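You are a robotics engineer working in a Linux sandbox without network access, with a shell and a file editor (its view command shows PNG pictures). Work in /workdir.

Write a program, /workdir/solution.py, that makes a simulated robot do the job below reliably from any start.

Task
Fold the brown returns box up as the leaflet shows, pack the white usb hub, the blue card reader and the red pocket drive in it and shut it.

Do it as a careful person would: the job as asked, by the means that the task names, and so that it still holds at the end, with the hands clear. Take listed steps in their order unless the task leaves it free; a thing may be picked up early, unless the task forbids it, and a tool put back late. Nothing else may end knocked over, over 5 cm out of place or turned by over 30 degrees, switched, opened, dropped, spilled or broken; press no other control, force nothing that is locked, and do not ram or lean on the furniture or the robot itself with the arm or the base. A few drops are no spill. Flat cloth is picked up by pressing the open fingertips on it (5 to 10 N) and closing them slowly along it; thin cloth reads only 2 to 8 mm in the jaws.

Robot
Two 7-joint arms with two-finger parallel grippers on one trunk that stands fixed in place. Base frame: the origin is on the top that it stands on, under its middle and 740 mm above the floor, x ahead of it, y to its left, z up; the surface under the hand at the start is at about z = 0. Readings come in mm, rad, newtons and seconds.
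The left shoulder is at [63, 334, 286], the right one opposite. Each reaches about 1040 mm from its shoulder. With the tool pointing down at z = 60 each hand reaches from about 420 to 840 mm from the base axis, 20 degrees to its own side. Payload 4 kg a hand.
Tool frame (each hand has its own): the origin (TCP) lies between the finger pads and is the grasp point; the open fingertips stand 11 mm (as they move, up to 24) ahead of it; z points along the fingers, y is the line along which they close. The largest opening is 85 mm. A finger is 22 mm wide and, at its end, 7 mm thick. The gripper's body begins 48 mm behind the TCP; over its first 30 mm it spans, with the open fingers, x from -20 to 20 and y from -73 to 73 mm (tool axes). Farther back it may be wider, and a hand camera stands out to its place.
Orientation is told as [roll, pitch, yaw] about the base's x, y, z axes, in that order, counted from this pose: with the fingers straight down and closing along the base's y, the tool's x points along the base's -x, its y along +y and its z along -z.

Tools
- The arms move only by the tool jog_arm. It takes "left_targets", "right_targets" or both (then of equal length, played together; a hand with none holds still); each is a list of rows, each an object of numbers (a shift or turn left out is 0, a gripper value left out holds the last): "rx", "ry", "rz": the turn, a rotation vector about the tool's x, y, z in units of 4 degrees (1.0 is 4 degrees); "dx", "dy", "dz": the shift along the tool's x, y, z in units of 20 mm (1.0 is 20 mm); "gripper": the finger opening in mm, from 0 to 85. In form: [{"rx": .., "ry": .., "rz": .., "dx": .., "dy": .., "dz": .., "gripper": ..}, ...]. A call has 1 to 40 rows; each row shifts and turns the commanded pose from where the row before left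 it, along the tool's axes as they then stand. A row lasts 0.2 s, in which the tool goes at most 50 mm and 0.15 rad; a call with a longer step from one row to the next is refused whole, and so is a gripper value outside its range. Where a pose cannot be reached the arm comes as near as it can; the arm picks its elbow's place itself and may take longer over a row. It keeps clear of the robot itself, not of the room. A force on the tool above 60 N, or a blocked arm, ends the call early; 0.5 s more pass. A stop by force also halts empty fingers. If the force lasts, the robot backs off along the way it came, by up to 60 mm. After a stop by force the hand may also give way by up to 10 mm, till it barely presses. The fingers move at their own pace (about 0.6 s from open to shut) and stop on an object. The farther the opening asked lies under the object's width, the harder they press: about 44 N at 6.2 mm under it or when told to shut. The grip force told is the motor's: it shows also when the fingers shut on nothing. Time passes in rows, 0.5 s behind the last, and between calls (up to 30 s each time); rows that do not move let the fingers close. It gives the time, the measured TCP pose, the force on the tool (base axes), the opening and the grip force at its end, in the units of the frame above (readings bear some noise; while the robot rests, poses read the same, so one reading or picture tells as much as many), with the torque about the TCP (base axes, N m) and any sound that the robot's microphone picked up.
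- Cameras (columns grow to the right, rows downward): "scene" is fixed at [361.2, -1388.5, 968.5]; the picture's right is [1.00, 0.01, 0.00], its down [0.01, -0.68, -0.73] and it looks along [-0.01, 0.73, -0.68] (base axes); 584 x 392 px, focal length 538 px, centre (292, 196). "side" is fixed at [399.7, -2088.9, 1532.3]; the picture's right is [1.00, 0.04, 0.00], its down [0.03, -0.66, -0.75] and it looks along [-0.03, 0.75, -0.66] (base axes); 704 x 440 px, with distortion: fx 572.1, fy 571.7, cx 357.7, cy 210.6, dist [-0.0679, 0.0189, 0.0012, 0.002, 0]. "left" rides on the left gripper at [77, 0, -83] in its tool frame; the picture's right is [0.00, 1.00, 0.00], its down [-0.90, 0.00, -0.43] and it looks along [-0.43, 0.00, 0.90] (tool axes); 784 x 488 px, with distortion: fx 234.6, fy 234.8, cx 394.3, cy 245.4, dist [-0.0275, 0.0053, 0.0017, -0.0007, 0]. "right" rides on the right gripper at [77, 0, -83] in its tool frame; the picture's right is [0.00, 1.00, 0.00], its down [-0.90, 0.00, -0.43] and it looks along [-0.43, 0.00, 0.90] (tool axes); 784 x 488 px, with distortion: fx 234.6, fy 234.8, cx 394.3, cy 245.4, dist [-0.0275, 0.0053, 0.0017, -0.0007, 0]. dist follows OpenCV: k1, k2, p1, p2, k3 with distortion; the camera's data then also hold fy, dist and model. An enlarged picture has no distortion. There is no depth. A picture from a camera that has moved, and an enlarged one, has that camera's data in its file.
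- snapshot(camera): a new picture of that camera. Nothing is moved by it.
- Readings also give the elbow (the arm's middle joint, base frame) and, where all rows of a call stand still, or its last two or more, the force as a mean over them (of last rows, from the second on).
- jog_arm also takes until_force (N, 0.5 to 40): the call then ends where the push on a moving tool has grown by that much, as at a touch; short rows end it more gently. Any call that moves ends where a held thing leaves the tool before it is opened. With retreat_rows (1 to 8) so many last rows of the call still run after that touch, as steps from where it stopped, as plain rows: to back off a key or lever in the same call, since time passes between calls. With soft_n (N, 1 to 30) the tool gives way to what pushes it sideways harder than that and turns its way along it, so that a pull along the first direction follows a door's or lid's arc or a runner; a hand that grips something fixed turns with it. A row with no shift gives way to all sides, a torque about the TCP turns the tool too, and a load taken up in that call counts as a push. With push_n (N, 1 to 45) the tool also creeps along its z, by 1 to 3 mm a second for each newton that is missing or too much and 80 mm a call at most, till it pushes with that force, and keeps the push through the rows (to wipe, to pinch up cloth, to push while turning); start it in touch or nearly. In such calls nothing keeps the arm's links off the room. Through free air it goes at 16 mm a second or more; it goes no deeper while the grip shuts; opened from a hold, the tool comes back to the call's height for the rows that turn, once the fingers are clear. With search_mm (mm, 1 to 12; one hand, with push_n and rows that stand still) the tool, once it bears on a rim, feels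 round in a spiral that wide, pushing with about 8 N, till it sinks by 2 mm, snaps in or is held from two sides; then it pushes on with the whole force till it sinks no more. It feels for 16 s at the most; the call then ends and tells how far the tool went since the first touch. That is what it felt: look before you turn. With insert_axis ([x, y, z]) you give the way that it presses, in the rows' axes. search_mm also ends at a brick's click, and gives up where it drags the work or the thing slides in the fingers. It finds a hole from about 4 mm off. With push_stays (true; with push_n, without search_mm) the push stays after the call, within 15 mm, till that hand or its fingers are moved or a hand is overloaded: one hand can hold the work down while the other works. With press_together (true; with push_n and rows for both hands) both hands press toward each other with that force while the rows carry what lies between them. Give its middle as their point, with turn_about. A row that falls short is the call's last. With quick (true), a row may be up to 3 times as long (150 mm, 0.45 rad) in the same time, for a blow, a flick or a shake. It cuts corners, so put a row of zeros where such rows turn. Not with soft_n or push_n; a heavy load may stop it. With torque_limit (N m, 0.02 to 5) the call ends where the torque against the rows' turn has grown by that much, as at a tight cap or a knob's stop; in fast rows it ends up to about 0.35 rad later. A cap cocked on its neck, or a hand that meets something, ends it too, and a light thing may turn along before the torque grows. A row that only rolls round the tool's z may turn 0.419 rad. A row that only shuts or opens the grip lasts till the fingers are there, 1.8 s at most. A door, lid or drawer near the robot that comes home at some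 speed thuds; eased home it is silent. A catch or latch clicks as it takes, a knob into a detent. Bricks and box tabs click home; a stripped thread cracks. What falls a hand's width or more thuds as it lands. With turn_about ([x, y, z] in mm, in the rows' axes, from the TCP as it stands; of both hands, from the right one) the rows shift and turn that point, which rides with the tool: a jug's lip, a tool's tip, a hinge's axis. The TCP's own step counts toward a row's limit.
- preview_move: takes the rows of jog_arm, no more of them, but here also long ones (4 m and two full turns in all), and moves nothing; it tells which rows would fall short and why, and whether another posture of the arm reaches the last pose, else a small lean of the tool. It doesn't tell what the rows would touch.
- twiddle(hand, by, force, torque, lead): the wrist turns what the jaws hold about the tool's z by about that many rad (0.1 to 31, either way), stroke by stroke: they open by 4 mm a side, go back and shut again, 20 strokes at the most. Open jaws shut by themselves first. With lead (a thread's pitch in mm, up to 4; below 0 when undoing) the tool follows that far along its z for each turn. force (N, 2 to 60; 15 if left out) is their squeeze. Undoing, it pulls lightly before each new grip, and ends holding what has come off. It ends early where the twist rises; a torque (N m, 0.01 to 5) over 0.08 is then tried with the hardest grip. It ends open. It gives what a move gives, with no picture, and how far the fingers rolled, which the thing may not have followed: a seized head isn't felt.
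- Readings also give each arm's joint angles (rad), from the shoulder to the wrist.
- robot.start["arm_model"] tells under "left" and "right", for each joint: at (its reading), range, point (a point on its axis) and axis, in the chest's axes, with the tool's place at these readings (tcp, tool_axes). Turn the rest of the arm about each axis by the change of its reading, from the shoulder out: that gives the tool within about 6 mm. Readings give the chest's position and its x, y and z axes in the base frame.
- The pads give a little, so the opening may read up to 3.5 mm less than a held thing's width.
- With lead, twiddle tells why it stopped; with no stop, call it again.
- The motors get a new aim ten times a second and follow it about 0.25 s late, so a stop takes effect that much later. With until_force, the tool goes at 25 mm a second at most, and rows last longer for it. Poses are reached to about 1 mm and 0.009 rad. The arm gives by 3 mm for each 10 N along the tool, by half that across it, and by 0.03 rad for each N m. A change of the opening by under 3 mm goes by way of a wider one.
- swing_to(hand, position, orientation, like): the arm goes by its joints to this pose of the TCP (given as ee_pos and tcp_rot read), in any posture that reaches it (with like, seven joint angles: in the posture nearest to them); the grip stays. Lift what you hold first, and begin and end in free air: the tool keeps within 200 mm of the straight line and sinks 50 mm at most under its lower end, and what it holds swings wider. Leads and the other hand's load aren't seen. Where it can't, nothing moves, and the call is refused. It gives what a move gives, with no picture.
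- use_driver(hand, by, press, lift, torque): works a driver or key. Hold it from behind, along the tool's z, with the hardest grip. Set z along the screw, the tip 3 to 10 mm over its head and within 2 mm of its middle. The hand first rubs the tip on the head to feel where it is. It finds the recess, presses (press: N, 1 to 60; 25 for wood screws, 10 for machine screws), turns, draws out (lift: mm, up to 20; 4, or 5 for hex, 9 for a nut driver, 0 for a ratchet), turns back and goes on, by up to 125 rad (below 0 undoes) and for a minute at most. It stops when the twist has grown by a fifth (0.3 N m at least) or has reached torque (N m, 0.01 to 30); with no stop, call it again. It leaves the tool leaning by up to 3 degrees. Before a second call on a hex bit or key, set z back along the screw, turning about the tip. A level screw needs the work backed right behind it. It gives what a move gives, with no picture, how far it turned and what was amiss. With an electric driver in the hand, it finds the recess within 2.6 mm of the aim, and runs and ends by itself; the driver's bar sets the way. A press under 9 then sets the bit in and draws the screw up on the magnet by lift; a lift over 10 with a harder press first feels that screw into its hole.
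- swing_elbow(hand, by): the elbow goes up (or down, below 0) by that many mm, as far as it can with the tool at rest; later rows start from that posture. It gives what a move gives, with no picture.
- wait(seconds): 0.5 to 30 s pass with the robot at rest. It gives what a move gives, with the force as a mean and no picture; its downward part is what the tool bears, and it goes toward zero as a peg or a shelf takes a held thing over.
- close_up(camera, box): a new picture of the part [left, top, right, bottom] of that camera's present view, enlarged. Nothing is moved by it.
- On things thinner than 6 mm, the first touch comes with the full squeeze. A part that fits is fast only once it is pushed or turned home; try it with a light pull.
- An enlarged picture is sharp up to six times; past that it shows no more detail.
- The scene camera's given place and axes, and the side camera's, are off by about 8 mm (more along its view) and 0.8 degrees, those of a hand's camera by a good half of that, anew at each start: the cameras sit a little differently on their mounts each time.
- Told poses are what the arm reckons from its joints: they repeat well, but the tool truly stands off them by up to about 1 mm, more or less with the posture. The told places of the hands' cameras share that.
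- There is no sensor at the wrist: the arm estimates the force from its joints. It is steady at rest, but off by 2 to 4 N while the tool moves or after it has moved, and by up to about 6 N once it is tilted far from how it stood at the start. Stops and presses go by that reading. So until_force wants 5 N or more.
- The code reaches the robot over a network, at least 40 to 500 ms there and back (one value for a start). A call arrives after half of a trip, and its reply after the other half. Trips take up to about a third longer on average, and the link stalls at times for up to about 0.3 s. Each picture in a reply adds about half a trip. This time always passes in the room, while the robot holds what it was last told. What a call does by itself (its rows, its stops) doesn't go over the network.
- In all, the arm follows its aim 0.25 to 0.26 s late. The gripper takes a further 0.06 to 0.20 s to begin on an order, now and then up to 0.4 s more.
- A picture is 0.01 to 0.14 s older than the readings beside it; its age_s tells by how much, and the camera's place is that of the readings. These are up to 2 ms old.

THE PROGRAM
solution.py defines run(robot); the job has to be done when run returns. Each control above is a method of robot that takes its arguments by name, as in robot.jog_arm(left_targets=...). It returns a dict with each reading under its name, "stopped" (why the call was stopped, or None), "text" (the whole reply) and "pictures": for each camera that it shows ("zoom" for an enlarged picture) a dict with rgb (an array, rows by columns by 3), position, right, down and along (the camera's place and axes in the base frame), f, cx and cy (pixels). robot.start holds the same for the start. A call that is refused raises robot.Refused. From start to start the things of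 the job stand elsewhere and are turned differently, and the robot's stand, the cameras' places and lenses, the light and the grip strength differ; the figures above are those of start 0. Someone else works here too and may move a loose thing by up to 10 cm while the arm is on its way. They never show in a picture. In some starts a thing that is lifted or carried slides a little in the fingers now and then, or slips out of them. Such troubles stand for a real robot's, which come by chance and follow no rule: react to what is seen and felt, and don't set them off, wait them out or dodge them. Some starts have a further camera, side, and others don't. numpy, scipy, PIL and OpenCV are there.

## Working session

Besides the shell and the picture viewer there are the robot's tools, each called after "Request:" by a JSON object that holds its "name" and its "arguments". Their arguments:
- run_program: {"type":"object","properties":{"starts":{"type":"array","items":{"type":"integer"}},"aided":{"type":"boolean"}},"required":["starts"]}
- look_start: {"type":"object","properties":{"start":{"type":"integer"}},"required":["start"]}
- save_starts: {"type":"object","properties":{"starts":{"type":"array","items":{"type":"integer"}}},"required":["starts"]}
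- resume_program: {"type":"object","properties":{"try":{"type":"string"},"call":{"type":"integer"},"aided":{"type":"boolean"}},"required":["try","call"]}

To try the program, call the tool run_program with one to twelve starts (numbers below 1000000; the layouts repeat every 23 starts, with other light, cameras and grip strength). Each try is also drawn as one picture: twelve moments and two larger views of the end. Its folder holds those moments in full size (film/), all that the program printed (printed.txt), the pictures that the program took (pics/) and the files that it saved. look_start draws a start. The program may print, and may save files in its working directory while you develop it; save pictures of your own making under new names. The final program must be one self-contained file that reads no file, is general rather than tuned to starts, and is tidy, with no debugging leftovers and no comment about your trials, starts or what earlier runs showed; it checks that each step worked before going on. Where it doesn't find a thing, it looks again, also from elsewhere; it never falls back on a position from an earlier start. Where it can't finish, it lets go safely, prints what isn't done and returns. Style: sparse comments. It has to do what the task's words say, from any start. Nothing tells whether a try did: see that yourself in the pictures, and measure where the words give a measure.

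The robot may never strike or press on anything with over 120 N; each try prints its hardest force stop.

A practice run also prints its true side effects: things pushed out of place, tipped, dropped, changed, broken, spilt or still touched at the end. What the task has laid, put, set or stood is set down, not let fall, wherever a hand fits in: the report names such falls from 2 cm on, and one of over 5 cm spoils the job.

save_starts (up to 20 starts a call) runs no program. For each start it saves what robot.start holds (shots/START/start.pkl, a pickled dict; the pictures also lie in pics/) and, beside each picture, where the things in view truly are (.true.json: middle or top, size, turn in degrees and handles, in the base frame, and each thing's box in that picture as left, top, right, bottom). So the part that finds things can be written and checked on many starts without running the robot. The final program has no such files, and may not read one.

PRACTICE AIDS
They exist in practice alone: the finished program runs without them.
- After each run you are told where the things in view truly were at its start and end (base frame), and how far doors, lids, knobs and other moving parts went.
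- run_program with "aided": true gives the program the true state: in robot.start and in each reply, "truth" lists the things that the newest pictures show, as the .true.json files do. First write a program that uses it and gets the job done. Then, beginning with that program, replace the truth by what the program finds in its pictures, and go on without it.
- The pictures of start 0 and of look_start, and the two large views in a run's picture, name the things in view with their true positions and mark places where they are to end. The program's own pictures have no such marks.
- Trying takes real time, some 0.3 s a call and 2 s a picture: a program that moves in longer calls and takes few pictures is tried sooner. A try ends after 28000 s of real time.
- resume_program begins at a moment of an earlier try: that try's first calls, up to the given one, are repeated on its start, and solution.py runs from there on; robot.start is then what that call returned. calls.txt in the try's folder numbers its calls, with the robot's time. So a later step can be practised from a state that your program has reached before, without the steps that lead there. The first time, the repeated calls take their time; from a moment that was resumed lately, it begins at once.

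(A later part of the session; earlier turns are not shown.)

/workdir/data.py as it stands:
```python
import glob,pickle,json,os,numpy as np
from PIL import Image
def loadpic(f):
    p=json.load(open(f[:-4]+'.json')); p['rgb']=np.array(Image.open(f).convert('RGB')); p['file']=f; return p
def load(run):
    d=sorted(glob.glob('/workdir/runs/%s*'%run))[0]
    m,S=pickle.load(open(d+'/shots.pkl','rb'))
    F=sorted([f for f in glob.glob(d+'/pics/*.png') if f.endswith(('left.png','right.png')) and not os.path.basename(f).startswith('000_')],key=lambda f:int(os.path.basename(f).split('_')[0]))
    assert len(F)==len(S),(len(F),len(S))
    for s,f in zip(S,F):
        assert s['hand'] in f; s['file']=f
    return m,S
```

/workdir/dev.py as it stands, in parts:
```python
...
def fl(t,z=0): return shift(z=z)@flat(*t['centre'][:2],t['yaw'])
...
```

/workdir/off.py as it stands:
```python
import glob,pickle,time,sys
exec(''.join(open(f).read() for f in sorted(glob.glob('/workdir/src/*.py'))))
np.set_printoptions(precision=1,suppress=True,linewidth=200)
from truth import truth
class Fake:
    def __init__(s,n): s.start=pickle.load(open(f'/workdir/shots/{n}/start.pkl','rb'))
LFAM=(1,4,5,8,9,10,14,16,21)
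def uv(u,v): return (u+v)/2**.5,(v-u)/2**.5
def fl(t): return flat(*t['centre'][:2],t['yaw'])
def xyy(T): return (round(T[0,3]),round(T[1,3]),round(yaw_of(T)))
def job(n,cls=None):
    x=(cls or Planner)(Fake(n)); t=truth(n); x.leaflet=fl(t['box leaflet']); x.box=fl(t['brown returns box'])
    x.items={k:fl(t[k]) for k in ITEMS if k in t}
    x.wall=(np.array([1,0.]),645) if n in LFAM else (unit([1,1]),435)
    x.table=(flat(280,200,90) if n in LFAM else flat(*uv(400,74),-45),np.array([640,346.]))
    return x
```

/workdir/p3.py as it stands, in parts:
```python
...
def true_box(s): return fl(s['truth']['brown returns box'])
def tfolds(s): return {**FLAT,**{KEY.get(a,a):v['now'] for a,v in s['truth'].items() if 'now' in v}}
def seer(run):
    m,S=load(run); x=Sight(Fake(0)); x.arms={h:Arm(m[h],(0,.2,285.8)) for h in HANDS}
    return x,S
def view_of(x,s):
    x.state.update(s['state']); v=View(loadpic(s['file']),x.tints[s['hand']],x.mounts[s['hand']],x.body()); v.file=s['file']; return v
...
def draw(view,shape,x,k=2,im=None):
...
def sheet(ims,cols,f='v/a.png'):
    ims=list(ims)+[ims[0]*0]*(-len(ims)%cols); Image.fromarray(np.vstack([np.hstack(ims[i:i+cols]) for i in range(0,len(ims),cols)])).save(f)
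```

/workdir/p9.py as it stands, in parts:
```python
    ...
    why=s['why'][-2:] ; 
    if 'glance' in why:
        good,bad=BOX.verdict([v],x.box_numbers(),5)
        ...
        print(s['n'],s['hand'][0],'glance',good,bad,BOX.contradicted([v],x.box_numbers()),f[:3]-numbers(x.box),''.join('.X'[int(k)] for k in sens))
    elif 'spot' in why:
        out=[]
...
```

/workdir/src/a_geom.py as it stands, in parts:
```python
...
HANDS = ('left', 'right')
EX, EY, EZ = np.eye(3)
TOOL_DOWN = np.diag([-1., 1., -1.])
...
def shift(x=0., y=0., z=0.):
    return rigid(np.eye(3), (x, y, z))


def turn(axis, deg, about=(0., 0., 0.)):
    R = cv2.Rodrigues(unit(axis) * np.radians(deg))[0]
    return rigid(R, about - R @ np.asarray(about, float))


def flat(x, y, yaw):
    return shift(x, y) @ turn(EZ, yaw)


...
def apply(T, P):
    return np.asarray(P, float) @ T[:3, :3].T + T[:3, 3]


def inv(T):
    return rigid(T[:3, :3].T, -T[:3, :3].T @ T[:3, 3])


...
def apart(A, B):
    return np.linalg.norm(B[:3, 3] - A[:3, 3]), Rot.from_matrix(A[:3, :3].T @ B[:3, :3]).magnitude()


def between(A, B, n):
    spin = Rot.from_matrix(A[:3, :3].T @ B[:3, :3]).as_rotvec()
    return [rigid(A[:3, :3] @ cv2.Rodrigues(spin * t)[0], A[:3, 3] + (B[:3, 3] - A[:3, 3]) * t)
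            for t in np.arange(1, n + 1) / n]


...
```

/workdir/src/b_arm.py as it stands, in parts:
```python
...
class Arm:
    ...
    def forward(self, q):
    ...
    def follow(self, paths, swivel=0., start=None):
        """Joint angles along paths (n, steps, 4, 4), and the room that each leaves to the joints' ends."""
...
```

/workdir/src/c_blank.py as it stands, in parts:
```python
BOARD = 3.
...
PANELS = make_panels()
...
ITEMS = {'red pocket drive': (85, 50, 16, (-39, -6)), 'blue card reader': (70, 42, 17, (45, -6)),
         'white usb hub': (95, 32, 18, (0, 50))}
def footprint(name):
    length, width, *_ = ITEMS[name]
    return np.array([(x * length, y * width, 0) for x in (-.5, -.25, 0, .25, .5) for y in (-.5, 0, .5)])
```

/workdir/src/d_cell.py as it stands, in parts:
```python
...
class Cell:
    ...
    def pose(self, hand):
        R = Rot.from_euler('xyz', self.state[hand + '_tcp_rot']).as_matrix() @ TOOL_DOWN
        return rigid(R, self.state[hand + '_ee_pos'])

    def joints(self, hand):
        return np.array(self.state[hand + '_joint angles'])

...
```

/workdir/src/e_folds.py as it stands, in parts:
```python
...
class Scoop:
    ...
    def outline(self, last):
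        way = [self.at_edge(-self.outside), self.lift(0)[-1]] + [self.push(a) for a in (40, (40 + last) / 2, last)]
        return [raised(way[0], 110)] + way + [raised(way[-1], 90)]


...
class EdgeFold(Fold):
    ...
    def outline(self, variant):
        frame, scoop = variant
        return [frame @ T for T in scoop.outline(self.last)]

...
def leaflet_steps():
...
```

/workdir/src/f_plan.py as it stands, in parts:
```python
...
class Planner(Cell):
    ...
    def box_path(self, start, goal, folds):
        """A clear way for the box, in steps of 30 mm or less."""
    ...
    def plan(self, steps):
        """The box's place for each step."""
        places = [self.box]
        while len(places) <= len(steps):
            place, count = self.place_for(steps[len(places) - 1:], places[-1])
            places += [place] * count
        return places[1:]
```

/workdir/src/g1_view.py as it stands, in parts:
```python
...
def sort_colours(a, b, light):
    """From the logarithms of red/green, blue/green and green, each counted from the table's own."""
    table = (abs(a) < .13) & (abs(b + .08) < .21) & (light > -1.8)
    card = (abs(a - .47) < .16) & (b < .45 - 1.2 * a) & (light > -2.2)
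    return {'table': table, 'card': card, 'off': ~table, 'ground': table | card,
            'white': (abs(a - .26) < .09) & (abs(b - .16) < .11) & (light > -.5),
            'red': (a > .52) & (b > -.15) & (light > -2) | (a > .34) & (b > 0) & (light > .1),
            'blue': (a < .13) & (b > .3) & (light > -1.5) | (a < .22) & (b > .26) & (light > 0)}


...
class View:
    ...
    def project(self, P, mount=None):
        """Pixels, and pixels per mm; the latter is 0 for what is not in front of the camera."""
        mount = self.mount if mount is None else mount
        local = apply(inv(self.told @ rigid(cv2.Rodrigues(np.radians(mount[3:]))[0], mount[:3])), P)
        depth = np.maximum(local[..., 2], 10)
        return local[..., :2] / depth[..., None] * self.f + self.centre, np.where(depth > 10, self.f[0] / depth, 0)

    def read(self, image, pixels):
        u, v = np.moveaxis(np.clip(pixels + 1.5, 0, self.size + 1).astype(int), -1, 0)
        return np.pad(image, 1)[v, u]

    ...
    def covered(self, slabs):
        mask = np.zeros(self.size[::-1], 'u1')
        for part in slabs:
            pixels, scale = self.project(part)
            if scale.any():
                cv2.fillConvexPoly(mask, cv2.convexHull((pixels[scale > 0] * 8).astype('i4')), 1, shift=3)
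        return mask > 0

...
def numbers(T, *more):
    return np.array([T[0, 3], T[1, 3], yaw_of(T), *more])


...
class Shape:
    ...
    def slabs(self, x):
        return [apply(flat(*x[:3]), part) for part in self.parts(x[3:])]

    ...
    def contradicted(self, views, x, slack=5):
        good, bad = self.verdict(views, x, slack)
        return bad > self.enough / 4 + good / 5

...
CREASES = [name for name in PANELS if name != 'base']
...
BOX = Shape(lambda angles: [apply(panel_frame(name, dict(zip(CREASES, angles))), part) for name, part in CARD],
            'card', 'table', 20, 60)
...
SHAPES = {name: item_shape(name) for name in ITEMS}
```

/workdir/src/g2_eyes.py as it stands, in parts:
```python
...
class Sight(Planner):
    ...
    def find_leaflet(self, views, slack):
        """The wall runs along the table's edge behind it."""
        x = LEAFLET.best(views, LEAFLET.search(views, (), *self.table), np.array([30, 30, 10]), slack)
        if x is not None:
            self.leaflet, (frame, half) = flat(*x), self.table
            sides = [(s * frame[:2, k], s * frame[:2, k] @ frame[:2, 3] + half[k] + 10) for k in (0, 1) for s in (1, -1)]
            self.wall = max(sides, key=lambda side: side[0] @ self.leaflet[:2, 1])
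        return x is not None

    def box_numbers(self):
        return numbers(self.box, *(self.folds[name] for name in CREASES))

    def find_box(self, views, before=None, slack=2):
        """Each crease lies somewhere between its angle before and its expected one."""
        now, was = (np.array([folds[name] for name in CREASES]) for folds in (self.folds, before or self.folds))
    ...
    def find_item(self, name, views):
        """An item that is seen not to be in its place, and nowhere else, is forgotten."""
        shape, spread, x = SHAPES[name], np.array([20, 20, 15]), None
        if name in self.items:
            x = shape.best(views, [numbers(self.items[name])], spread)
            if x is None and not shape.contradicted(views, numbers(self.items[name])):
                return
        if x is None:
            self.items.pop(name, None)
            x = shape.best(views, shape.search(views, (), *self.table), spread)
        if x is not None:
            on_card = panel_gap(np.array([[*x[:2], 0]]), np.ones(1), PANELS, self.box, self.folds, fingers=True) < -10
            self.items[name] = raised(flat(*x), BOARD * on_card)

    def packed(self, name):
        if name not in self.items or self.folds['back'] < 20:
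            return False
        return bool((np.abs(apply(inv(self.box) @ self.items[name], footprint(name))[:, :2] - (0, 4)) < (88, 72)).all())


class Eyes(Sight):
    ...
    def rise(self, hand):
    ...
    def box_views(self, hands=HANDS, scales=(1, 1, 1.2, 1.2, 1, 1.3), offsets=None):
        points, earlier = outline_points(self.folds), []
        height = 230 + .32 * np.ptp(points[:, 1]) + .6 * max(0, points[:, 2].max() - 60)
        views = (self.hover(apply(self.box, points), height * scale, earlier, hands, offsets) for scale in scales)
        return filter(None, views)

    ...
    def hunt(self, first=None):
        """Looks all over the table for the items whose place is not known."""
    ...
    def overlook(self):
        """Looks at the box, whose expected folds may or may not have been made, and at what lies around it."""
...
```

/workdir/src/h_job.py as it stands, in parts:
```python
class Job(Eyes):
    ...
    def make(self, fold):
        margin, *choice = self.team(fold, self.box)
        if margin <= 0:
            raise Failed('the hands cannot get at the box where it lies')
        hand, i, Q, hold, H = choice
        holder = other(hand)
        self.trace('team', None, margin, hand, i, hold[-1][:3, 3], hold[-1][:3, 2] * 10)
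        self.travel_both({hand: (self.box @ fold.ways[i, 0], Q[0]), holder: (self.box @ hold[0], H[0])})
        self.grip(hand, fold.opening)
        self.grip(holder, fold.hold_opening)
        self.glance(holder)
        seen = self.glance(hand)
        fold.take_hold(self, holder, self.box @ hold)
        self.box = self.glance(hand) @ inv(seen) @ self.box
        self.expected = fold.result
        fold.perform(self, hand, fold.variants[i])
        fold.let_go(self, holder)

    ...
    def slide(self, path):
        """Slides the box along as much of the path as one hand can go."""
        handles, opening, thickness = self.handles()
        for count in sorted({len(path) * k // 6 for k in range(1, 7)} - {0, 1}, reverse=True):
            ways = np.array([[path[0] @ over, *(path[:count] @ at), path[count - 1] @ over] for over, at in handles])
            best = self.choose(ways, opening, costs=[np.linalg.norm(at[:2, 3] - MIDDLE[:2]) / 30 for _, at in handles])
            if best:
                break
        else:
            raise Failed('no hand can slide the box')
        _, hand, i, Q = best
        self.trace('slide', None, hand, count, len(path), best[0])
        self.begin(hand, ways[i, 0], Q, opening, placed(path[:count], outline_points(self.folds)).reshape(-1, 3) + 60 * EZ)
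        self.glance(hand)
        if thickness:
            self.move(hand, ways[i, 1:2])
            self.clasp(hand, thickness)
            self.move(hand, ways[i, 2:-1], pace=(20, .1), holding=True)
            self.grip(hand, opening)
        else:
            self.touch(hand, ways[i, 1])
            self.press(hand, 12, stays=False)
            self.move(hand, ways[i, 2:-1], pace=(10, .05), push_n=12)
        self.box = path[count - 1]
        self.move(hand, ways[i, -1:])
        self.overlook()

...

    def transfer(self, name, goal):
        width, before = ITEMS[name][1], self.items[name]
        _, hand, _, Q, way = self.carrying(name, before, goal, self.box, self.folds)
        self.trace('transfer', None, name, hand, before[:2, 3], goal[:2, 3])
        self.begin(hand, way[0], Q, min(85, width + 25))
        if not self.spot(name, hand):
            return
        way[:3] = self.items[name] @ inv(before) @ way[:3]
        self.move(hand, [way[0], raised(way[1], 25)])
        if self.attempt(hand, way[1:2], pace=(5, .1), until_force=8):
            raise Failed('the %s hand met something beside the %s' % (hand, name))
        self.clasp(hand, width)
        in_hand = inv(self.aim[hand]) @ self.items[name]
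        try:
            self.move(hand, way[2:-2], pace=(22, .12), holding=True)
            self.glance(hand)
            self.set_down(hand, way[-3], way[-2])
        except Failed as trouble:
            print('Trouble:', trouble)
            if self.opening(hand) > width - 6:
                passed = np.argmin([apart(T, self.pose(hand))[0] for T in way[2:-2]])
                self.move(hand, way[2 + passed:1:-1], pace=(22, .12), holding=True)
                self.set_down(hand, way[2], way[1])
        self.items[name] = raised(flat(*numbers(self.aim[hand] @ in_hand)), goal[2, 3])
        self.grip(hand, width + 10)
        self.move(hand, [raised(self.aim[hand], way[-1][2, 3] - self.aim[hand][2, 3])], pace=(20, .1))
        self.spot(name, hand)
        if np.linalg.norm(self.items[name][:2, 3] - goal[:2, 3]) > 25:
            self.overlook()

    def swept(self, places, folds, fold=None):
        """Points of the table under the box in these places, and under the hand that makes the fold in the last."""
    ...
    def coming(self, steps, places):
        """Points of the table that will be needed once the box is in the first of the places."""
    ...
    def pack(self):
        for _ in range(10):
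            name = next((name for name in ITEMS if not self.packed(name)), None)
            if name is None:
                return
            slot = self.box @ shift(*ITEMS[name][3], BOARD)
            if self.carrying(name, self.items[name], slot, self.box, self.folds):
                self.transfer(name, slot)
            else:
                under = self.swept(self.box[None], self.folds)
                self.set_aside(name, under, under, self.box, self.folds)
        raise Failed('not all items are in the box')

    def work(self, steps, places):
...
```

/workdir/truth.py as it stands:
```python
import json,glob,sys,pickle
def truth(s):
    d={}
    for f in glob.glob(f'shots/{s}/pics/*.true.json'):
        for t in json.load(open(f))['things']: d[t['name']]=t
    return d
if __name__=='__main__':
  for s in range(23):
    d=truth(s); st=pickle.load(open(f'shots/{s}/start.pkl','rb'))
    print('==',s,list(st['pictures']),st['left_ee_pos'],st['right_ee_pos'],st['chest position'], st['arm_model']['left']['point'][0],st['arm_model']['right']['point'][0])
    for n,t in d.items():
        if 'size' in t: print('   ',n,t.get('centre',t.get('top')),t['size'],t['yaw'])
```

```bash
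cd /workdir && cat > p10.py <<'EOF'
from p3 import *
x,S=seer('060_start12')
V={s['n']:(view_of(x,s),s) for s in S if s['n']<80 or s['n']>500}
x.mounts['right'][:]=[4.9,-2.4,-6.7,-.1,0,-.2]
ims=[]
for n in (502,513,516,526,530,540):
    v,s=V[n]; im=None
    for name in ITEMS: im=draw(v,SHAPES[name],numbers(fl(s['truth'][name])),im=im)
    cl=np.zeros(v.size[::-1].tolist()+[3],'u1')
    for k,c in dict(table=(0,90,0),card=(150,100,40),white=(255,255,255),red=(255,0,0),blue=(0,80,255)).items(): cl[v.colours[k]]=c
    cl=cv2.resize(cl,None,fx=2,fy=2,interpolation=0)
    ims.append(np.hstack([im[150:750,480:1080],cl[150:750,480:1080]])[::1,::1])
sheet([cv2.resize(i,None,fx=.75,fy=.75,interpolation=cv2.INTER_AREA) for i in ims],2)
EOF
OMP_NUM_THREADS=1 python3 p10.py
```

```text
(no output)
```

View /workdir/v/a.png

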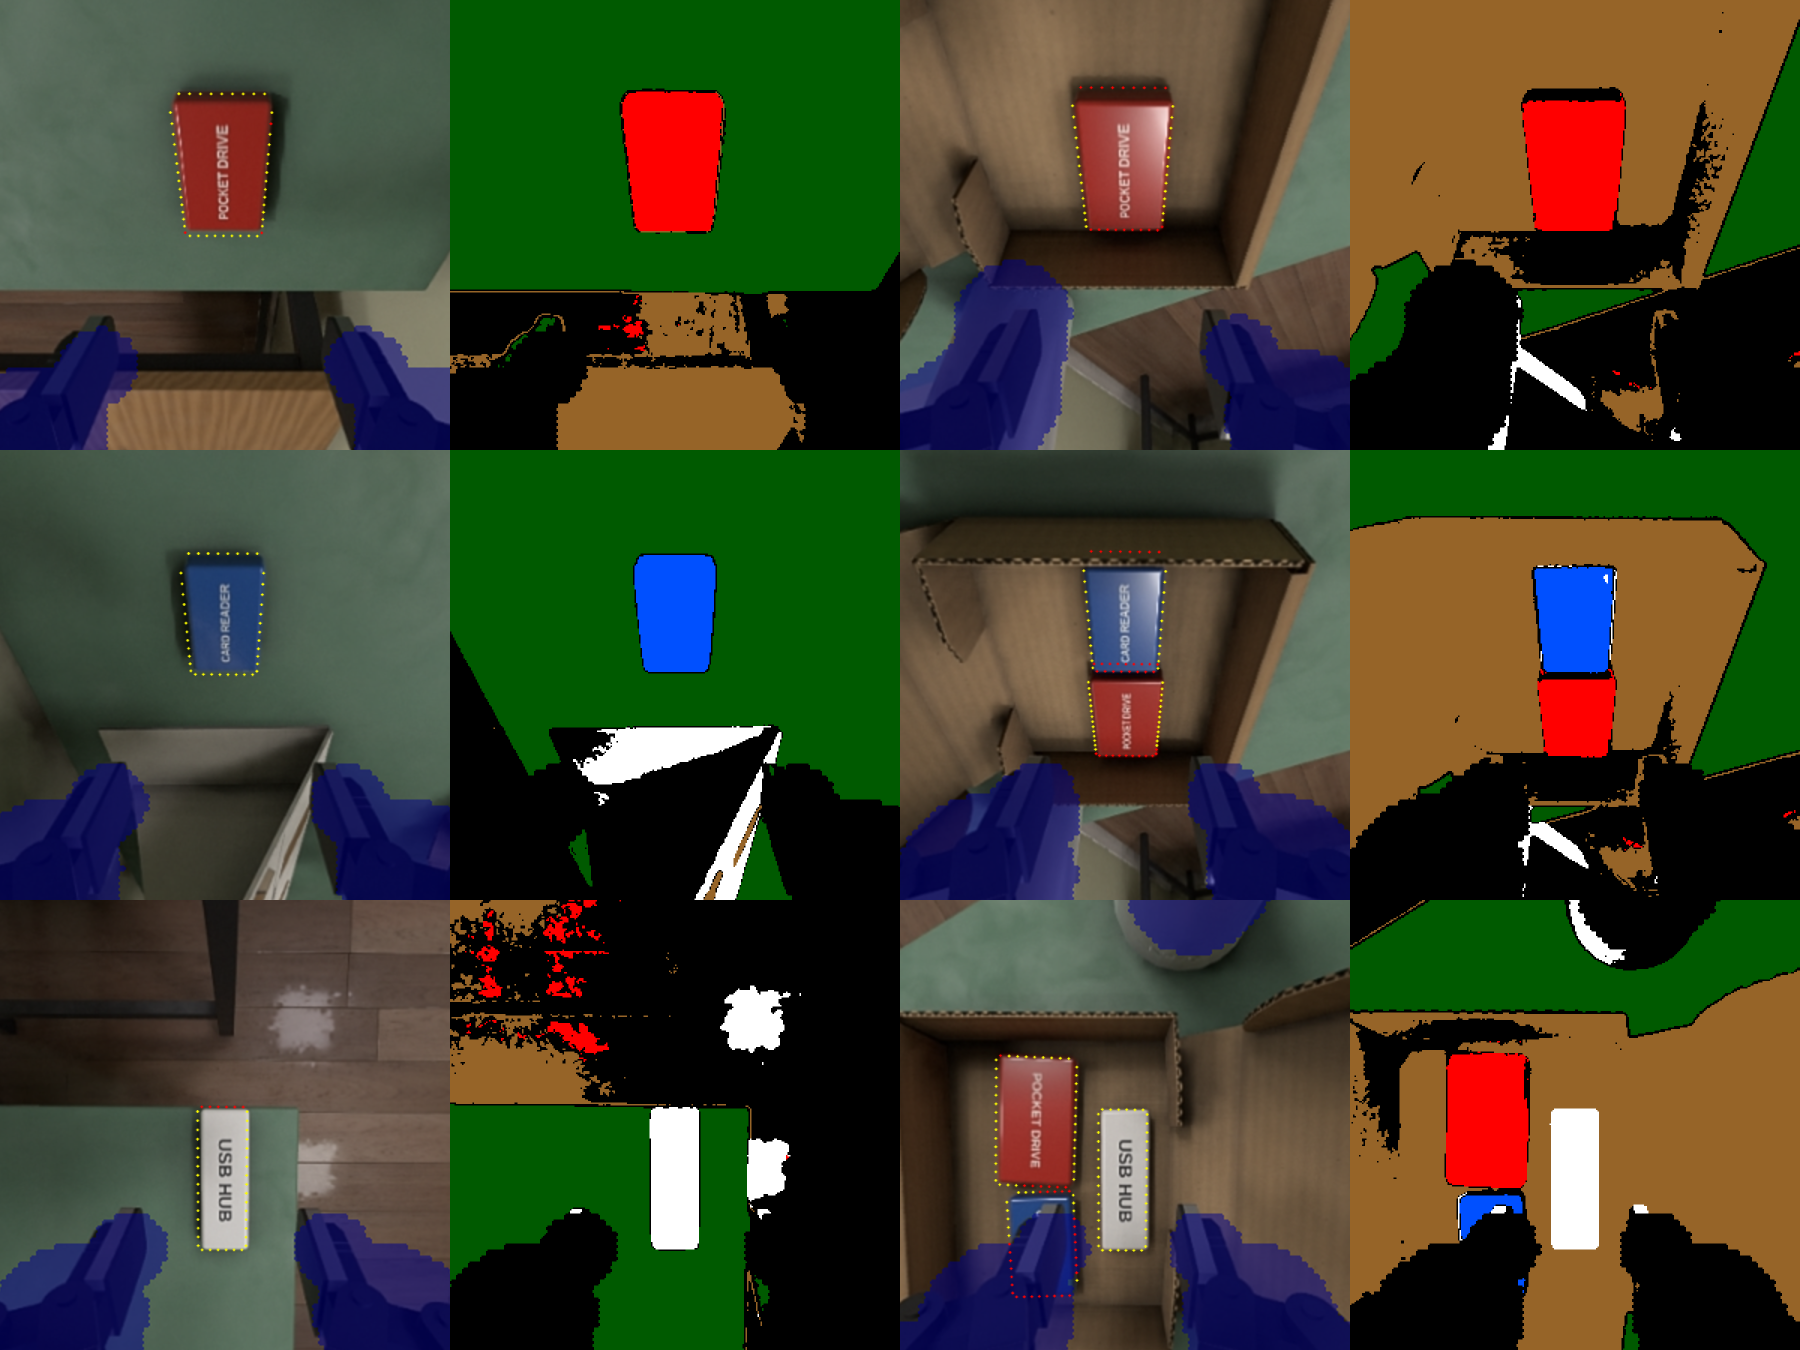

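```bash
cd /workdir && python3 - <<'EOF'
s=open('src/g1_view.py').read()
s=s.replace("""'off': ~table, 'ground': table | card,""","""'off': ~table,""")
s=s.replace("""'red': (a > .52) & (b > -.15) & (light > -2) | (a > .34) & (b > 0) & (light > .1),""","""'red': (a > np.where(light > -2, .52, .9)) & (b > -.15) | (a > .34) & (b > 0) & (light > .1),""")
open('src/g1_view.py','w').write(s)
s=open('src/g2_eyes.py').read()
s=s.replace("""        if x is not None:
            self.box, self.folds = flat(*x[:3]), {'base': 0, **dict(zip(CREASES, x[3:]))}
        return x is not None
""","""        if x is not None:
            self.relocate(flat(*x[:3]))
            self.folds = {'base': 0, **dict(zip(CREASES, x[3:]))}
        return x is not None

    def relocate(self, box):
        \"\"\"What is packed goes with the box.\"\"\"
        for name in filter(self.packed, ITEMS):
            self.items[name] = box @ inv(self.box) @ self.items[name]
        self.box = box
""")
s=s.replace("""        shape, spread, x = SHAPES[name], np.array([20, 20, 15]), None
""","""        shape, spread, x = SHAPES[name], np.array([20, 20, 15]), None
        standing = [part for part in BOX.slabs(self.box_numbers()) if part[..., 2].max() > 10]
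        for view in views:
            ground = np.any([view.colours[c] for c in ('table', 'card', 'red', 'blue') if c != shape.inside], 0)
            view.colours['ground'] = ground & ~view.covered(standing)
""")
s=s.replace("""        for name in ITEMS:
            if not self.packed(name):
                self.find_item(name, [view])
        self.hunt()
""","""        for name in ITEMS:
            self.find_item(name, [view])
        self.hunt()
""")
open('src/g2_eyes.py','w').write(s)
s=open('src/h_job.py').read()
s=s.replace("        self.box = path[count - 1]\n","        self.relocate(path[count - 1])\n")
s=s.replace("""            name = next((name for name in ITEMS if not self.packed(name)), None)
            if name is None:
                return
            slot = self.box @ shift(*ITEMS[name][3], BOARD)
""","""            name = next((name for name in ITEMS if not self.packed(name)), None)
            if name is None:
                return
            slot = self.box @ shift(*ITEMS[name][3], BOARD)
""")
s=s.replace("""        if np.linalg.norm(self.items[name][:2, 3] - goal[:2, 3]) > 25:
            self.overlook()
""","""        if np.linalg.norm(self.items[name][:2, 3] - goal[:2, 3]) > 25 or all(map(self.packed, ITEMS)):
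            self.overlook()
""")
open('src/h_job.py','w').write(s)
EOF
sed -i "s/    elif 'spot' in why:/    elif 'spot' in why or 'overlook' in why:/; s/if 'glance' in why:/if 'glance' in why and len(sys.argv)>2:/" p9.py; OMP_NUM_THREADS=1 timeout 550 python3 p9.py 060_start12 2>&1 | sed 's/np.int64//g'
```

```text
16 [-0.7 -0.1 -0. ] {'scene': array([0., 0., 0., 0., 0., 0.]), 'right': array([ 4.9, -2.4, -6.7, -0.1, -0. , -0.2]), 'left': array([-1.1, -4.4, -4.9,  0.1,  0. ,  0.3]), 'side': array([0., 0., 0., 0., 0., 0.])}
21 | r | spot | r [ 6. -5.  5.] None ((0), (0)) | b [-2.6  0.5  0.3] [-2.6  0.6  0.3] ((38), (2)) | w [-0.   0.5 -0.4] [-0.   0.5 -0.4] ((42), (0))
31 | r | spot | r [ 6. -5.  5.] None ((0), (0)) | b [-3.2 -3.6 -0.9] [-3.2 -3.6 -1.6] ((15), (4)) | w [-1.1 -1.4  0.1] [-1.1 -1.3  0.1] ((43), (0))
34 | r | spot | r None None ((10), (2)) | b [-0.7 -0.4 -0.1] [-0.7 -0.4 -0.1] ((38), (0)) | w [ 6. -5.  5.] None ((1), (1))
44 | r | spot | r [1.8 0.8 0.9] [1.8 0.8 0.7] ((33), (0)) | b [-1.  -1.1  0.3] [-1.1 -1.1  0.3] ((40), (0)) | w [ 6. -5.  5.] None ((0), (0))
47 | r | spot | r [0.7 0.7 0. ] [ 0.7  0.7 -0. ] ((48), (0)) | b [-1.8 -0.7  0.6] [-1.7 -0.8  0. ] ((33), (2)) | w [ 6. -5.  5.] None ((0), (0))
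57 | r | spot | r [-1.  -1.2  0.1] [-1.  -1.2  0.1] ((45), (0)) | b [-1.3 -0.6  1. ] [-1.2 -0.6  0.8] ((20), (0)) | w [ 6. -5.  5.] None ((0), (0))
68 | r | spot | r [-1.6 -0.6 -0.1] [-1.6 -0.6 -0.2] ((21), (0)) | b [ 6. -5.  5.] None ((0), (0)) | w [ 6. -5.  5.] None ((1), (0))
79 | r | spot | r [-2.4 -0.1 -0.1] [-2.4 -0.1 -0.2] ((18), (0)) | b [ 6. -5.  5.] None ((0), (0)) | w [ 6. -5.  5.] None ((1), (0))
115 | r | spot | r [-2.3 -0.3 -0.1] [-2.3 -0.3 -0.1] ((38), (0)) | b [-2.4  0.  -0. ] [-2.5  0.  -0.7] ((26), (0)) | w [ 6. -5.  5.] None ((0), (0))
147 | r | spot | r [-3.1  0.4  0.2] [-3.1  0.4  0.2] ((40), (0)) | b [-2.5  0.   1. ] [-2.5 -0.   0.5] ((24), (0)) | w [ 6. -5.  5.] None ((0), (0))
172 | r | spot | r [-2.3 -0.4 -0.2] [-2.3 -0.4 -0.1] ((11), (0)) | b [ 6. -5.  5.] None ((0), (0)) | w [ 6. -5.  5.] None ((3), (0))
197 | r | spot | r [ 6. -5.  5.] None ((17), (0)) | b [ 6. -5.  5.] None ((0), (0)) | w [ 6. -5.  5.] None ((5), (1))
222 | r | spot | r [ 6. -5.  5.] None ((16), (0)) | b [ 6. -5.  5.] None ((0), (0)) | w [ 6. -5.  5.] None ((7), (2))
236 | r | spot | r [-2.1 -0.4  0.1] [-2.1 -0.4  0.1] ((18), (0)) | b [ 6. -5.  5.] None ((0), (0)) | w [ 6. -5.  5.] None ((0), (0))
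262 | r | spot | r [-2.3 -0.  -0.2] [-2.3 -0.  -0.2] ((41), (0)) | b [-2.6  0.7  0.8] [-2.7  0.7  0.6] ((27), (0)) | w [ 6. -5.  5.] None ((0), (0))
289 | r | spot | r [-2.1 -0.7 -0.1] [-2.1 -0.7 -0.2] ((15), (0)) | b [ 6. -5.  5.] None ((0), (0)) | w [ 6. -5.  5.] None ((2), (0))
321 | r | spot | r [-2.6 -0.3 -0.1] [-2.6 -0.3 -0.2] ((46), (0)) | b [-2.5  0.3  2. ] [-3.  -0.  -0.7] ((19), (0)) | w [ 6. -5.  5.] None ((0), (0))
357 | r | spot | r [-2.9  0.3 -0.5] [-2.9  0.3 -0.7] ((40), (0)) | b [ 6. -5.  5.] [-2.9 -0.6 -1.7] ((17), (0)) | w [ 6. -5.  5.] None ((0), (0))
390 | r | spot | r [-3.5  0.2  0.1] [-3.3 -0.1 -0.2] ((39), (0)) | b [ 6. -5.  5.] None ((15), (0)) | w [ 6. -5.  5.] None ((0), (0))
405 | r | spot | r [-3.   0.8 -0.1] [-3.1  0.8 -0.2] ((35), (0)) | b [ 6. -5.  5.] None ((0), (0)) | w [ 6. -5.  5.] None ((5), (5))
440 | l | spot | r [-3.1 -1.1 -0.1] [-3.1 -1.1 -0.1] ((34), (0)) | b [ 6. -5.  5.] None ((0), (0)) | w [ 6. -5.  5.] None ((2), (6))
472 | l | spot | r [ 6. -5.  5.] None ((0), (0)) | b [ 6. -5.  5.] None ((0), (0)) | w [ 6. -5.  5.] None ((0), (0))
499 | r | spot | r [ 6. -5.  5.] None ((0), (0)) | b [ 6. -5.  5.] None ((0), (0)) | w [-1.3 -1.6 -2.2] [-1.4 -1.6 -2.2] ((17), (0))
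502 | r | spot | r [-1.4  1.8 -0.2] [-1.4  1.8 -0.3] ((41), (3)) | b None None ((0), (0)) | w None None ((2), (1))
513 | r | spot | r None None ((28), (0)) | b [ 6. -5.  5.] None ((0), (0)) | w [ 6. -5.  5.] None ((0), (0))
516 | r | spot | r [ 6. -5.  5.] None ((4), (0)) | b [-0.8 -1.2  0.2] [-0.8 -1.2  0.2] ((39), (0)) | w [ 6. -5.  5.] None ((0), (0))
526 | r | spot | r [-7.8 -4.5 -0.1] [-8.6 -1.6 -1.2] ((21), (7)) | b [-1.6 -0.4  0.6] [-1.6 -0.4  0.5] ((31), (0)) | w [ 6. -5.  5.] None ((0), (0))
530 | r | spot | r [ 6. -5.  5.] None ((0), (0)) | b [ 6. -5.  5.] None ((0), (0)) | w [-1.  -1.4  0.3] [-1.1 -1.3  0.3] ((37), (0))
540 | r | spot | r [-3.5  0.4  0.6] [-3.4  0.5  1. ] ((34), (0)) | b None None ((13), (0)) | w [-1.2  1.2  0.5] [-1.2  1.2  0.5] ((44), (0))
574 | r | spot | r None None ((0), (19)) | b [ 6. -5.  5.] None ((0), (0)) | w None None ((0), (14))
```

```bash
cd /workdir && cat > p10.py <<'EOF'
from p3 import *
x,S=seer('060_start12')
V={s['n']:(view_of(x,s),s) for s in S if s['n']<80 or s['n']>500}
x.mounts['right'][:]=[4.9,-2.4,-6.7,-.1,0,-.2]
v,s=V[513]; p=loadpic(s['file']); tint=np.median(x.tints['right'],0); print(tint)
for r in range(122,146,2):
    c=p['rgb'][r,380:400].mean(0); l=np.log(c+2); print(r,c,np.round([l[0]-l[1]-tint[0],l[2]-l[1]-tint[1],l[1]-tint[2]],2).tolist())
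for r in range(222,262,3):
    c=p['rgb'][r,380:400].mean(0); l=np.log(c+2); print(r,c,np.round([l[0]-l[1]-tint[0],l[2]-l[1]-tint[1],l[1]-tint[2]],2).tolist())
v,s=V[502]; x.box=true_box(s); x.folds=tfolds(s); x.table=(flat(335,-230.5,-45),np.array([640,346.]))
x.find_item('red pocket drive',[v]); im=None
for name in ITEMS: im=draw(v,SHAPES[name],numbers(fl(s['truth'][name])),im=im); print(name,s['truth'][name]['centre'],v.project(np.array(s['truth'][name]['centre'])))
sheet([im],1)
EOF
OMP_NUM_THREADS=1 python3 p10.py
```

```text
[-0.2 -0.2  4.7]
122 [111.8  90.8  67.6] [0.42, -0.11, -0.14]
124 [106.   85.9  64.2] [0.42, -0.11, -0.19]
126 [92.6 74.9 55.6] [0.42, -0.11, -0.33]
128 [77.  61.8 45.2] [0.43, -0.12, -0.51]
130 [65.6 52.5 38.2] [0.43, -0.12, -0.67]
132 [52.6 41.5 29.3] [0.44, -0.15, -0.9]
134 [44.2 33.5 23.4] [0.48, -0.16, -1.1]
136 [46.  25.  15.6] [0.79, -0.25, -1.37]
138 [54.1 23.5 13.9] [1.0, -0.29, -1.43]
140 [59.1 25.3 15.9] [1.02, -0.24, -1.36]
142 [72.3 21.3 13.6] [1.37, -0.23, -1.52]
144 [112.6  33.5  25.6] [1.39, -0.07, -1.1]
222 [138.3  47.1  41.8] [1.26, 0.06, -0.77]
225 [127.3  43.1  37.6] [1.27, 0.05, -0.86]
228 [58.  26.2 19.6] [0.97, -0.09, -1.33]
231 [12.1  4.8  2.2] [0.93, -0.31, -2.74]
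234 [15.   6.2  2.8] [0.94, -0.37, -2.56]
237 [20.9  8.6  3.2] [0.98, -0.53, -2.31]
240 [33.5 16.2  7.6] [0.88, -0.47, -1.76]
243 [42.9 22.4 11. ] [0.83, -0.45, -1.48]
246 [50.7 28.4 14.8] [0.77, -0.42, -1.26]
249 [53.5 30.7 16.6] [0.74, -0.39, -1.18]
252 [54.5 31.  16.1] [0.75, -0.42, -1.17]
255 [56.4 32.5 17.4] [0.74, -0.4, -1.13]
258 [56.5 32.4 16.9] [0.75, -0.42, -1.13]
261 [60.3 35.5 19.4] [0.72, -0.38, -1.04]
red pocket drive [772.0, -394.0, 8.0] (array([388.1, 189.2]), array(1.1))
blue card reader [684.0, -269.0, 9.0] (array([ 443.8, -116.1]), array(2.3))
white usb hub [490.0, -783.0, 9.0] (array([-36.4, 247.9]), array(0.9))
```

View /workdir/v/a.png

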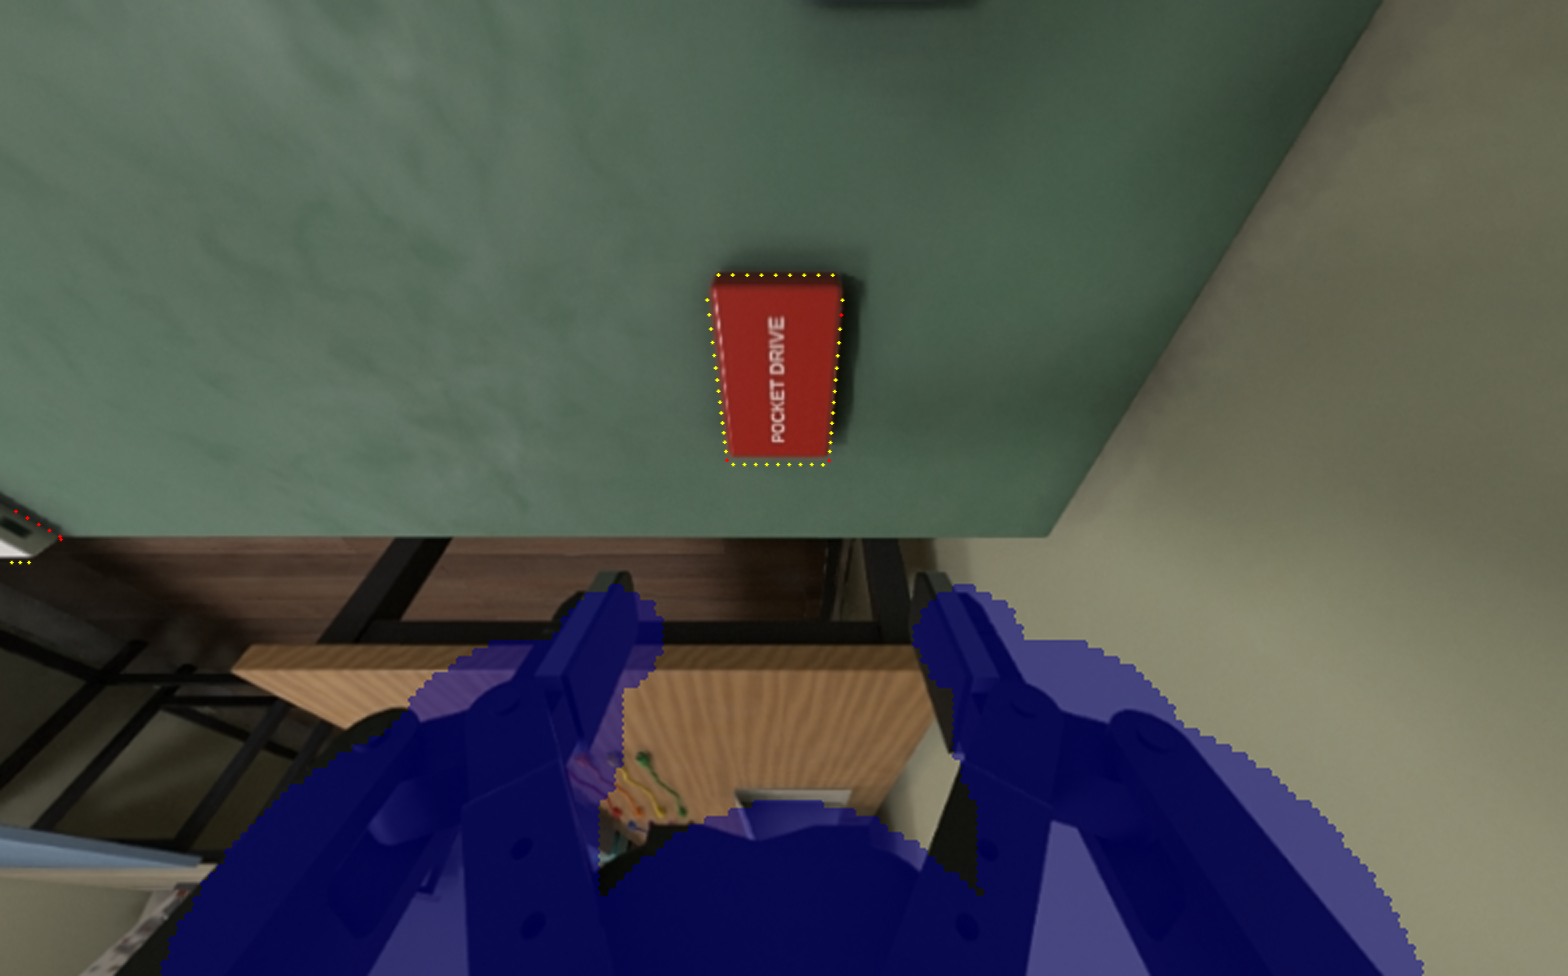

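```bash
cd /workdir && python3 - <<'EOF'
s=open('src/g1_view.py').read()
s=s.replace("""'red': (a > np.where(light > -2, .52, .9)) & (b > -.15) | ""","""'red': (a > .52) & (b > .1 - .45 * a) & (light > -2) | """)
s=s.replace("return bad > self.enough / 4 + good / 5","return bad > 13 + good / 5")
open('src/g1_view.py','w').write(s)
s=open('src/g2_eyes.py').read()
s=s.replace("""            ground = np.any([view.colours[c] for c in ('table', 'card', 'red', 'blue') if c != shape.inside], 0)
            view.colours['ground'] = ground & ~view.covered(standing)
""","""            view.colours['ground'] = (view.colours['table'] | view.colours['card']) & ~view.covered(standing)
""")
open('src/g2_eyes.py','w').write(s)
EOF
OMP_NUM_THREADS=1 timeout 550 python3 p9.py 060_start12 2>&1 | sed 's/np.int64//g' | awk '$1>490 || $1<60'
cat > dry.py <<'EOF'
"""Dry run of the logic: no pictures, motion is exact."""
from off import *
import traceback
class Bot(Fake):
    class Refused(Exception): pass
class Dry(Job):
    log=[]
    def trace(s,tag,h,*a):
        if tag in('transfer','slide'): print('   ',tag,*a,flush=True)
    def setq(s,hand,q):
        P,_,R=s.arms[hand].forward(q[None]); s.state[hand+'_joint angles']=q.tolist(); s.state[hand+'_ee_pos']=P[0,7]
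        s.state[hand+'_tcp_rot']=Rot.from_matrix(R[0]@TOOL_DOWN).as_euler('xyz')
    def swing(s,hand,T,q): s.setq(hand,q); s.aim[hand]=T; s.swings+=1
    def attempt(s,hand,way,opening=None,pace=None,holding=False,**o):
        way=list(way); steps=[T for a,b in zip([s.aim[hand]]+way,way) for T in between(a,b,1+int(apart(a,b)[0]/60+apart(a,b)[1]/.3))]
        Q,room=s.arms[hand].follow(np.array([steps]),start=s.joints(hand))
        if room[0]<-.3: print('      reach?',room[0],[f.name for f in traceback.extract_stack()[-4:-1]])
        s.setq(hand,Q[0,-1]); s.aim[hand]=way[-1]
        if opening is not None: s.asked[hand]=s.state[hand+'_opening']=float(np.ravel(opening)[-1])
    def clasp(s,hand,width): s.asked[hand]=0; s.state[hand+'_opening']=width
    def touch(s,hand,T,beyond=6): s.attempt(hand,[T]); return 0
    def press(s,*a,**k): pass
    def shoot(s,c): return True
    def glance(s,h): return s.box
    def spot(s,n,h): return True
    def calibrate(s,scales):
        v=[view for hand in HANDS for view in s.box_views([hand],scales)]; print('    calib views',len(v)); return v
    def overlook(s):
        s.folds={**s.folds,**s.expected}; s.expected={}
        aslant = [s.box[:3, :3] @ apply(turn(EZ, bearing), 280 * EX) for bearing in range(-20, 201, 20)]
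        if not next(s.box_views(offsets=aslant if s.folds['lid'] > 60 else None),None): print('no view')
    def make(s,fold):
        def perform(job,hand,v): job.attempt(hand,list(job.box@np.array(fold.outline(v))))
        fold.perform=perform; fold.take_hold=lambda job,hand,way: job.attempt(hand,way[1:])
        super().make(fold); print('  made',fold.name,flush=True) if fold.name=='lid' else 0
import os
for n in map(int,sys.argv[1:]):
    steps=leaflet_steps(); x=job(n,Dry); x.swings=0; t=time.time(); print('START',n,flush=True)
    try:
        for h in HANDS: x.rise(h)
        x.calibrate((1,1,1))
        f=f'/tmp/dplan{n}.pkl'
        if not os.path.exists(f): pickle.dump(x.plan(steps),open(f,'wb'))
        P=pickle.load(open(f,'rb')); print('  plan',*[(k,xyy(p)) for k,(p,q) in enumerate(zip(P,[None]+P)) if p is not q],flush=True); t=time.time()
        x.work(steps,P); print('  OK',n,x.swings,'%.0fs'%(time.time()-t),flush=True)
    except Exception as e: print('  FAILED',n,repr(e)); traceback.print_exc(file=sys.stdout) if not isinstance(e,Failed) else 0
EOF
(OMP_NUM_THREADS=1 nohup python3 dry.py 4 1 9 5 8 10 14 16 21 > /tmp/dryA.txt 2>&1 &) ; (OMP_NUM_THREADS=1 nohup python3 dry.py 12 0 2 3 6 7 11 13 15 17 18 19 20 22 > /tmp/dryB.txt 2>&1 &) ; sleep 300; cat /tmp/dryA.txt /tmp/dryB.txt
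```

```text
16 [-0.7 -0.1 -0. ] {'scene': array([0., 0., 0., 0., 0., 0.]), 'right': array([ 4.9, -2.4, -6.7, -0.1, -0. , -0.2]), 'left': array([-1.1, -4.4, -4.9,  0.1,  0. ,  0.3]), 'side': array([0., 0., 0., 0., 0., 0.])}
21 | r | spot | r [ 6. -5.  5.] None ((0), (0)) | b [-2.6  0.5  0.3] [-2.6  0.6  0.3] ((38), (2)) | w [-0.   0.5 -0.4] [-0.   0.5 -0.4] ((42), (0))
31 | r | spot | r [ 6. -5.  5.] None ((0), (0)) | b [-3.2 -3.6 -0.9] [-3.2 -3.6 -1.6] ((15), (4)) | w [-1.1 -1.4  0.1] [-1.1 -1.3  0.1] ((43), (0))
34 | r | spot | r [ 0.8 -0.1  0.4] [ 0.8 -0.2  0.6] ((23), (2)) | b [-0.7 -0.4 -0.1] [-0.7 -0.4 -0.1] ((38), (0)) | w [ 6. -5.  5.] None ((1), (1))
44 | r | spot | r [1.8 0.8 0.9] [1.8 0.8 0.7] ((35), (0)) | b [-1.  -1.1  0.3] [-1.1 -1.1  0.3] ((40), (0)) | w [ 6. -5.  5.] None ((0), (0))
47 | r | spot | r [0.8 0.8 0. ] [0.8 0.8 0. ] ((48), (0)) | b [-1.8 -0.7  0.6] [-1.7 -0.8  0. ] ((33), (2)) | w [ 6. -5.  5.] None ((0), (0))
57 | r | spot | r [-0.9 -1.1  0.1] [-0.9 -1.1  0. ] ((45), (0)) | b [-1.3 -0.6  1. ] [-1.2 -0.6  0.8] ((20), (0)) | w [ 6. -5.  5.] None ((0), (0))
499 | r | spot | r [ 6. -5.  5.] None ((0), (0)) | b [ 6. -5.  5.] None ((0), (0)) | w [-1.3 -1.6 -2.2] [-1.4 -1.6 -2.2] ((17), (0))
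502 | r | spot | r [-1.4  1.8 -0.3] [-1.4  1.8 -0.3] ((41), (3)) | b [ 6. -5.  5.] None ((0), (0)) | w [ 6. -5.  5.] None ((2), (1))
513 | r | spot | r [-0.1 -1.3  1.5] [-0.6  0.4 -0.1] ((37), (0)) | b [ 6. -5.  5.] None ((0), (0)) | w [ 6. -5.  5.] None ((0), (0))
516 | r | spot | r [ 6. -5.  5.] None ((7), (0)) | b [-0.8 -1.2  0.2] [-0.8 -1.2  0.2] ((39), (0)) | w [ 6. -5.  5.] None ((0), (0))
526 | r | spot | r [ 6. -5.  5.] [ 1.9  0.8 -1.4] ((21), (0)) | b [ 6. -5.  5.] [-0.2  0.   0.6] ((23), (0)) | w [ 6. -5.  5.] None ((0), (0))
530 | r | spot | r [ 6. -5.  5.] None ((0), (0)) | b [ 6. -5.  5.] None ((0), (0)) | w [-1.  -1.4  0.3] [-1.1 -1.3  0.3] ((37), (0))
540 | r | spot | r [-3.6  0.4  0.4] [-3.6  0.4  0.3] ((34), (1)) | b [ 6. -5.  5.] None ((9), (0)) | w [-1.2  1.2  0.4] [-1.2  1.2  0.4] ((44), (0))
574 | r | spot | r None None ((0), (18)) | b [ 6. -5.  5.] None ((0), (0)) | w None None ((0), (14))
START 4
    calib views 6
  plan (0, (391, -233, 68)) (6, (364, -227, 52)) (10, (346, -302, 30))
    transfer red pocket drive left [ 178. -183.] [566. -20.]
    transfer blue card reader right [336. -11.] [ 246. -400.]
Trouble: no spot for the white usb hub
Trouble: no spot for the white usb hub
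Trouble: no spot for the white usb hub
Trouble: no spot for the white usb hub
Trouble: no spot for the white usb hub
  FAILED 4 Failed("the ('side', 1) is not folded")
START 1
START 12
Trouble: no free way for the left hand
    calib views 5
  plan (0, (466, -509, 38)) (10, (288, -436, 0))
    transfer white usb hub right [ 399. -570.] [ 500.6 -800.4]
    transfer blue card reader right [ 526. -535.] [ 698.6 -376.2]
    transfer red pocket drive right [ 477. -322.] [ 642.1 -291.3]
    slide right 19 19 13.621843810893175
    calib views 8
    slide right 10 10 28.712128100796185
    transfer red pocket drive right [ 642.1 -291.3] [ 249.5 -442.2]
    transfer blue card reader right [ 698.6 -376.2] [ 333.5 -442.2]
    transfer white usb hub right [ 500.6 -800.4] [ 288.5 -386.2]
  made lid
  OK 12 89 40s
START 0
Trouble: no free way for the left hand
    calib views 5
  plan (0, (410, -537, 38)) (10, (294, -321, -157))
    transfer blue card reader right [ 529. -495.] [161.2 -36.8]
    transfer white usb hub right [ 523. -701.] [217.8  48.1]
    slide right 11 11 20.355385989435995
    calib views 8
    transfer red pocket drive right [ 661. -484.] [ 217.8 -178.2]
    slide right 33 33 17.46186829296914
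    transfer red pocket drive left [ 217.8 -178.2] [ 327.6 -300.3]
    transfer blue card reader left [161.2 -36.8] [ 250.  -332.4]
    transfer white usb hub right [217.8  48.1] [ 313.  -366.9]
  made lid
  OK 0 93 40s
START 2
```

```bash
cd /workdir && cat > lay2.py <<'EOF'
from off import *
from PIL import Image
def picture(n):
    steps=leaflet_steps(); x=job(n,Job); P=pickle.load(open(f'/tmp/dplan{n}.pkl','rb'))
    im=np.full((700,500,3),255,'u1'); px=lambda p:np.column_stack([(np.asarray(p)[:,0]+200)/2.2,(950-np.asarray(p)[:,1])/2.2]).astype('i4') if n in LFAM else np.column_stack([(np.asarray(p)[:,0]+200)/2.4,(600-np.asarray(p)[:,1])/2.4]).astype('i4')
    f,h=x.table; cv2.polylines(im,[px(apply(f,[(a*h[0],b*h[1],0) for a,b in((1,1),(1,-1),(-1,-1),(-1,1))]))],True,(0,120,0))
    path=x.box_path(x.box,P[0],x.folds)
    for p in px(x.coming(steps,P)): cv2.circle(im,tuple(p),2,(200,200,255),-1)
    for p in px(x.swept(path,x.folds,steps[0])): cv2.circle(im,tuple(p),2,(255,210,150),-1)
    for T,c in [(x.box,(120,60,0)),(P[0],(255,0,255)),(P[-1],(0,160,255))]:
        for pn in PANELS.values(): cv2.polylines(im,[px(apply(T,[(*q,0) for q in pn[3]]))],True,c)
    cv2.polylines(im,[px(apply(x.leaflet,[(210,97,0),(210,-97,0),(-210,-97,0),(-210,97,0)]))],True,(0,0,0),2)
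    for (k,T),c in zip(x.items.items(),[(255,0,0),(0,0,255),(90,90,90)]): cv2.fillConvexPoly(im,cv2.convexHull(px(apply(T,footprint(k)))),c)
    for p,r in (((60,330),55),((60,-330),55),((0,0),52)): cv2.circle(im,tuple(px([p])[0]),int(r/2.2),(0,0,0),2)
    cv2.putText(im,str(n),(5,20),0,.7,(0,0,0)); return im
Image.fromarray(np.hstack([picture(int(a)) for a in sys.argv[1:]])).save('v/a.png')
EOF
ls /tmp/dplan*; OMP_NUM_THREADS=1 python3 lay2.py 4 1; cat /tmp/dryA.txt | tail -n +12
```

```text
/tmp/dplan0.pkl
/tmp/dplan1.pkl
/tmp/dplan12.pkl
/tmp/dplan4.pkl
START 1
    calib views 6
  plan (0, (272, -148, 15)) (10, (324, -289, 7))
    transfer white usb hub right [ 220. -244.] [ 486. -320.]
    transfer red pocket drive left [ 169. -126.] [ 546. -160.]
    slide left 15 15 7.924167846898486
    calib views 8
      reach? -9.0 ['make', 'make', 'perform']
    slide right 7 7 28.49588684385787
    transfer red pocket drive left [ 546. -160.] [ 285.9 -300.5]
```

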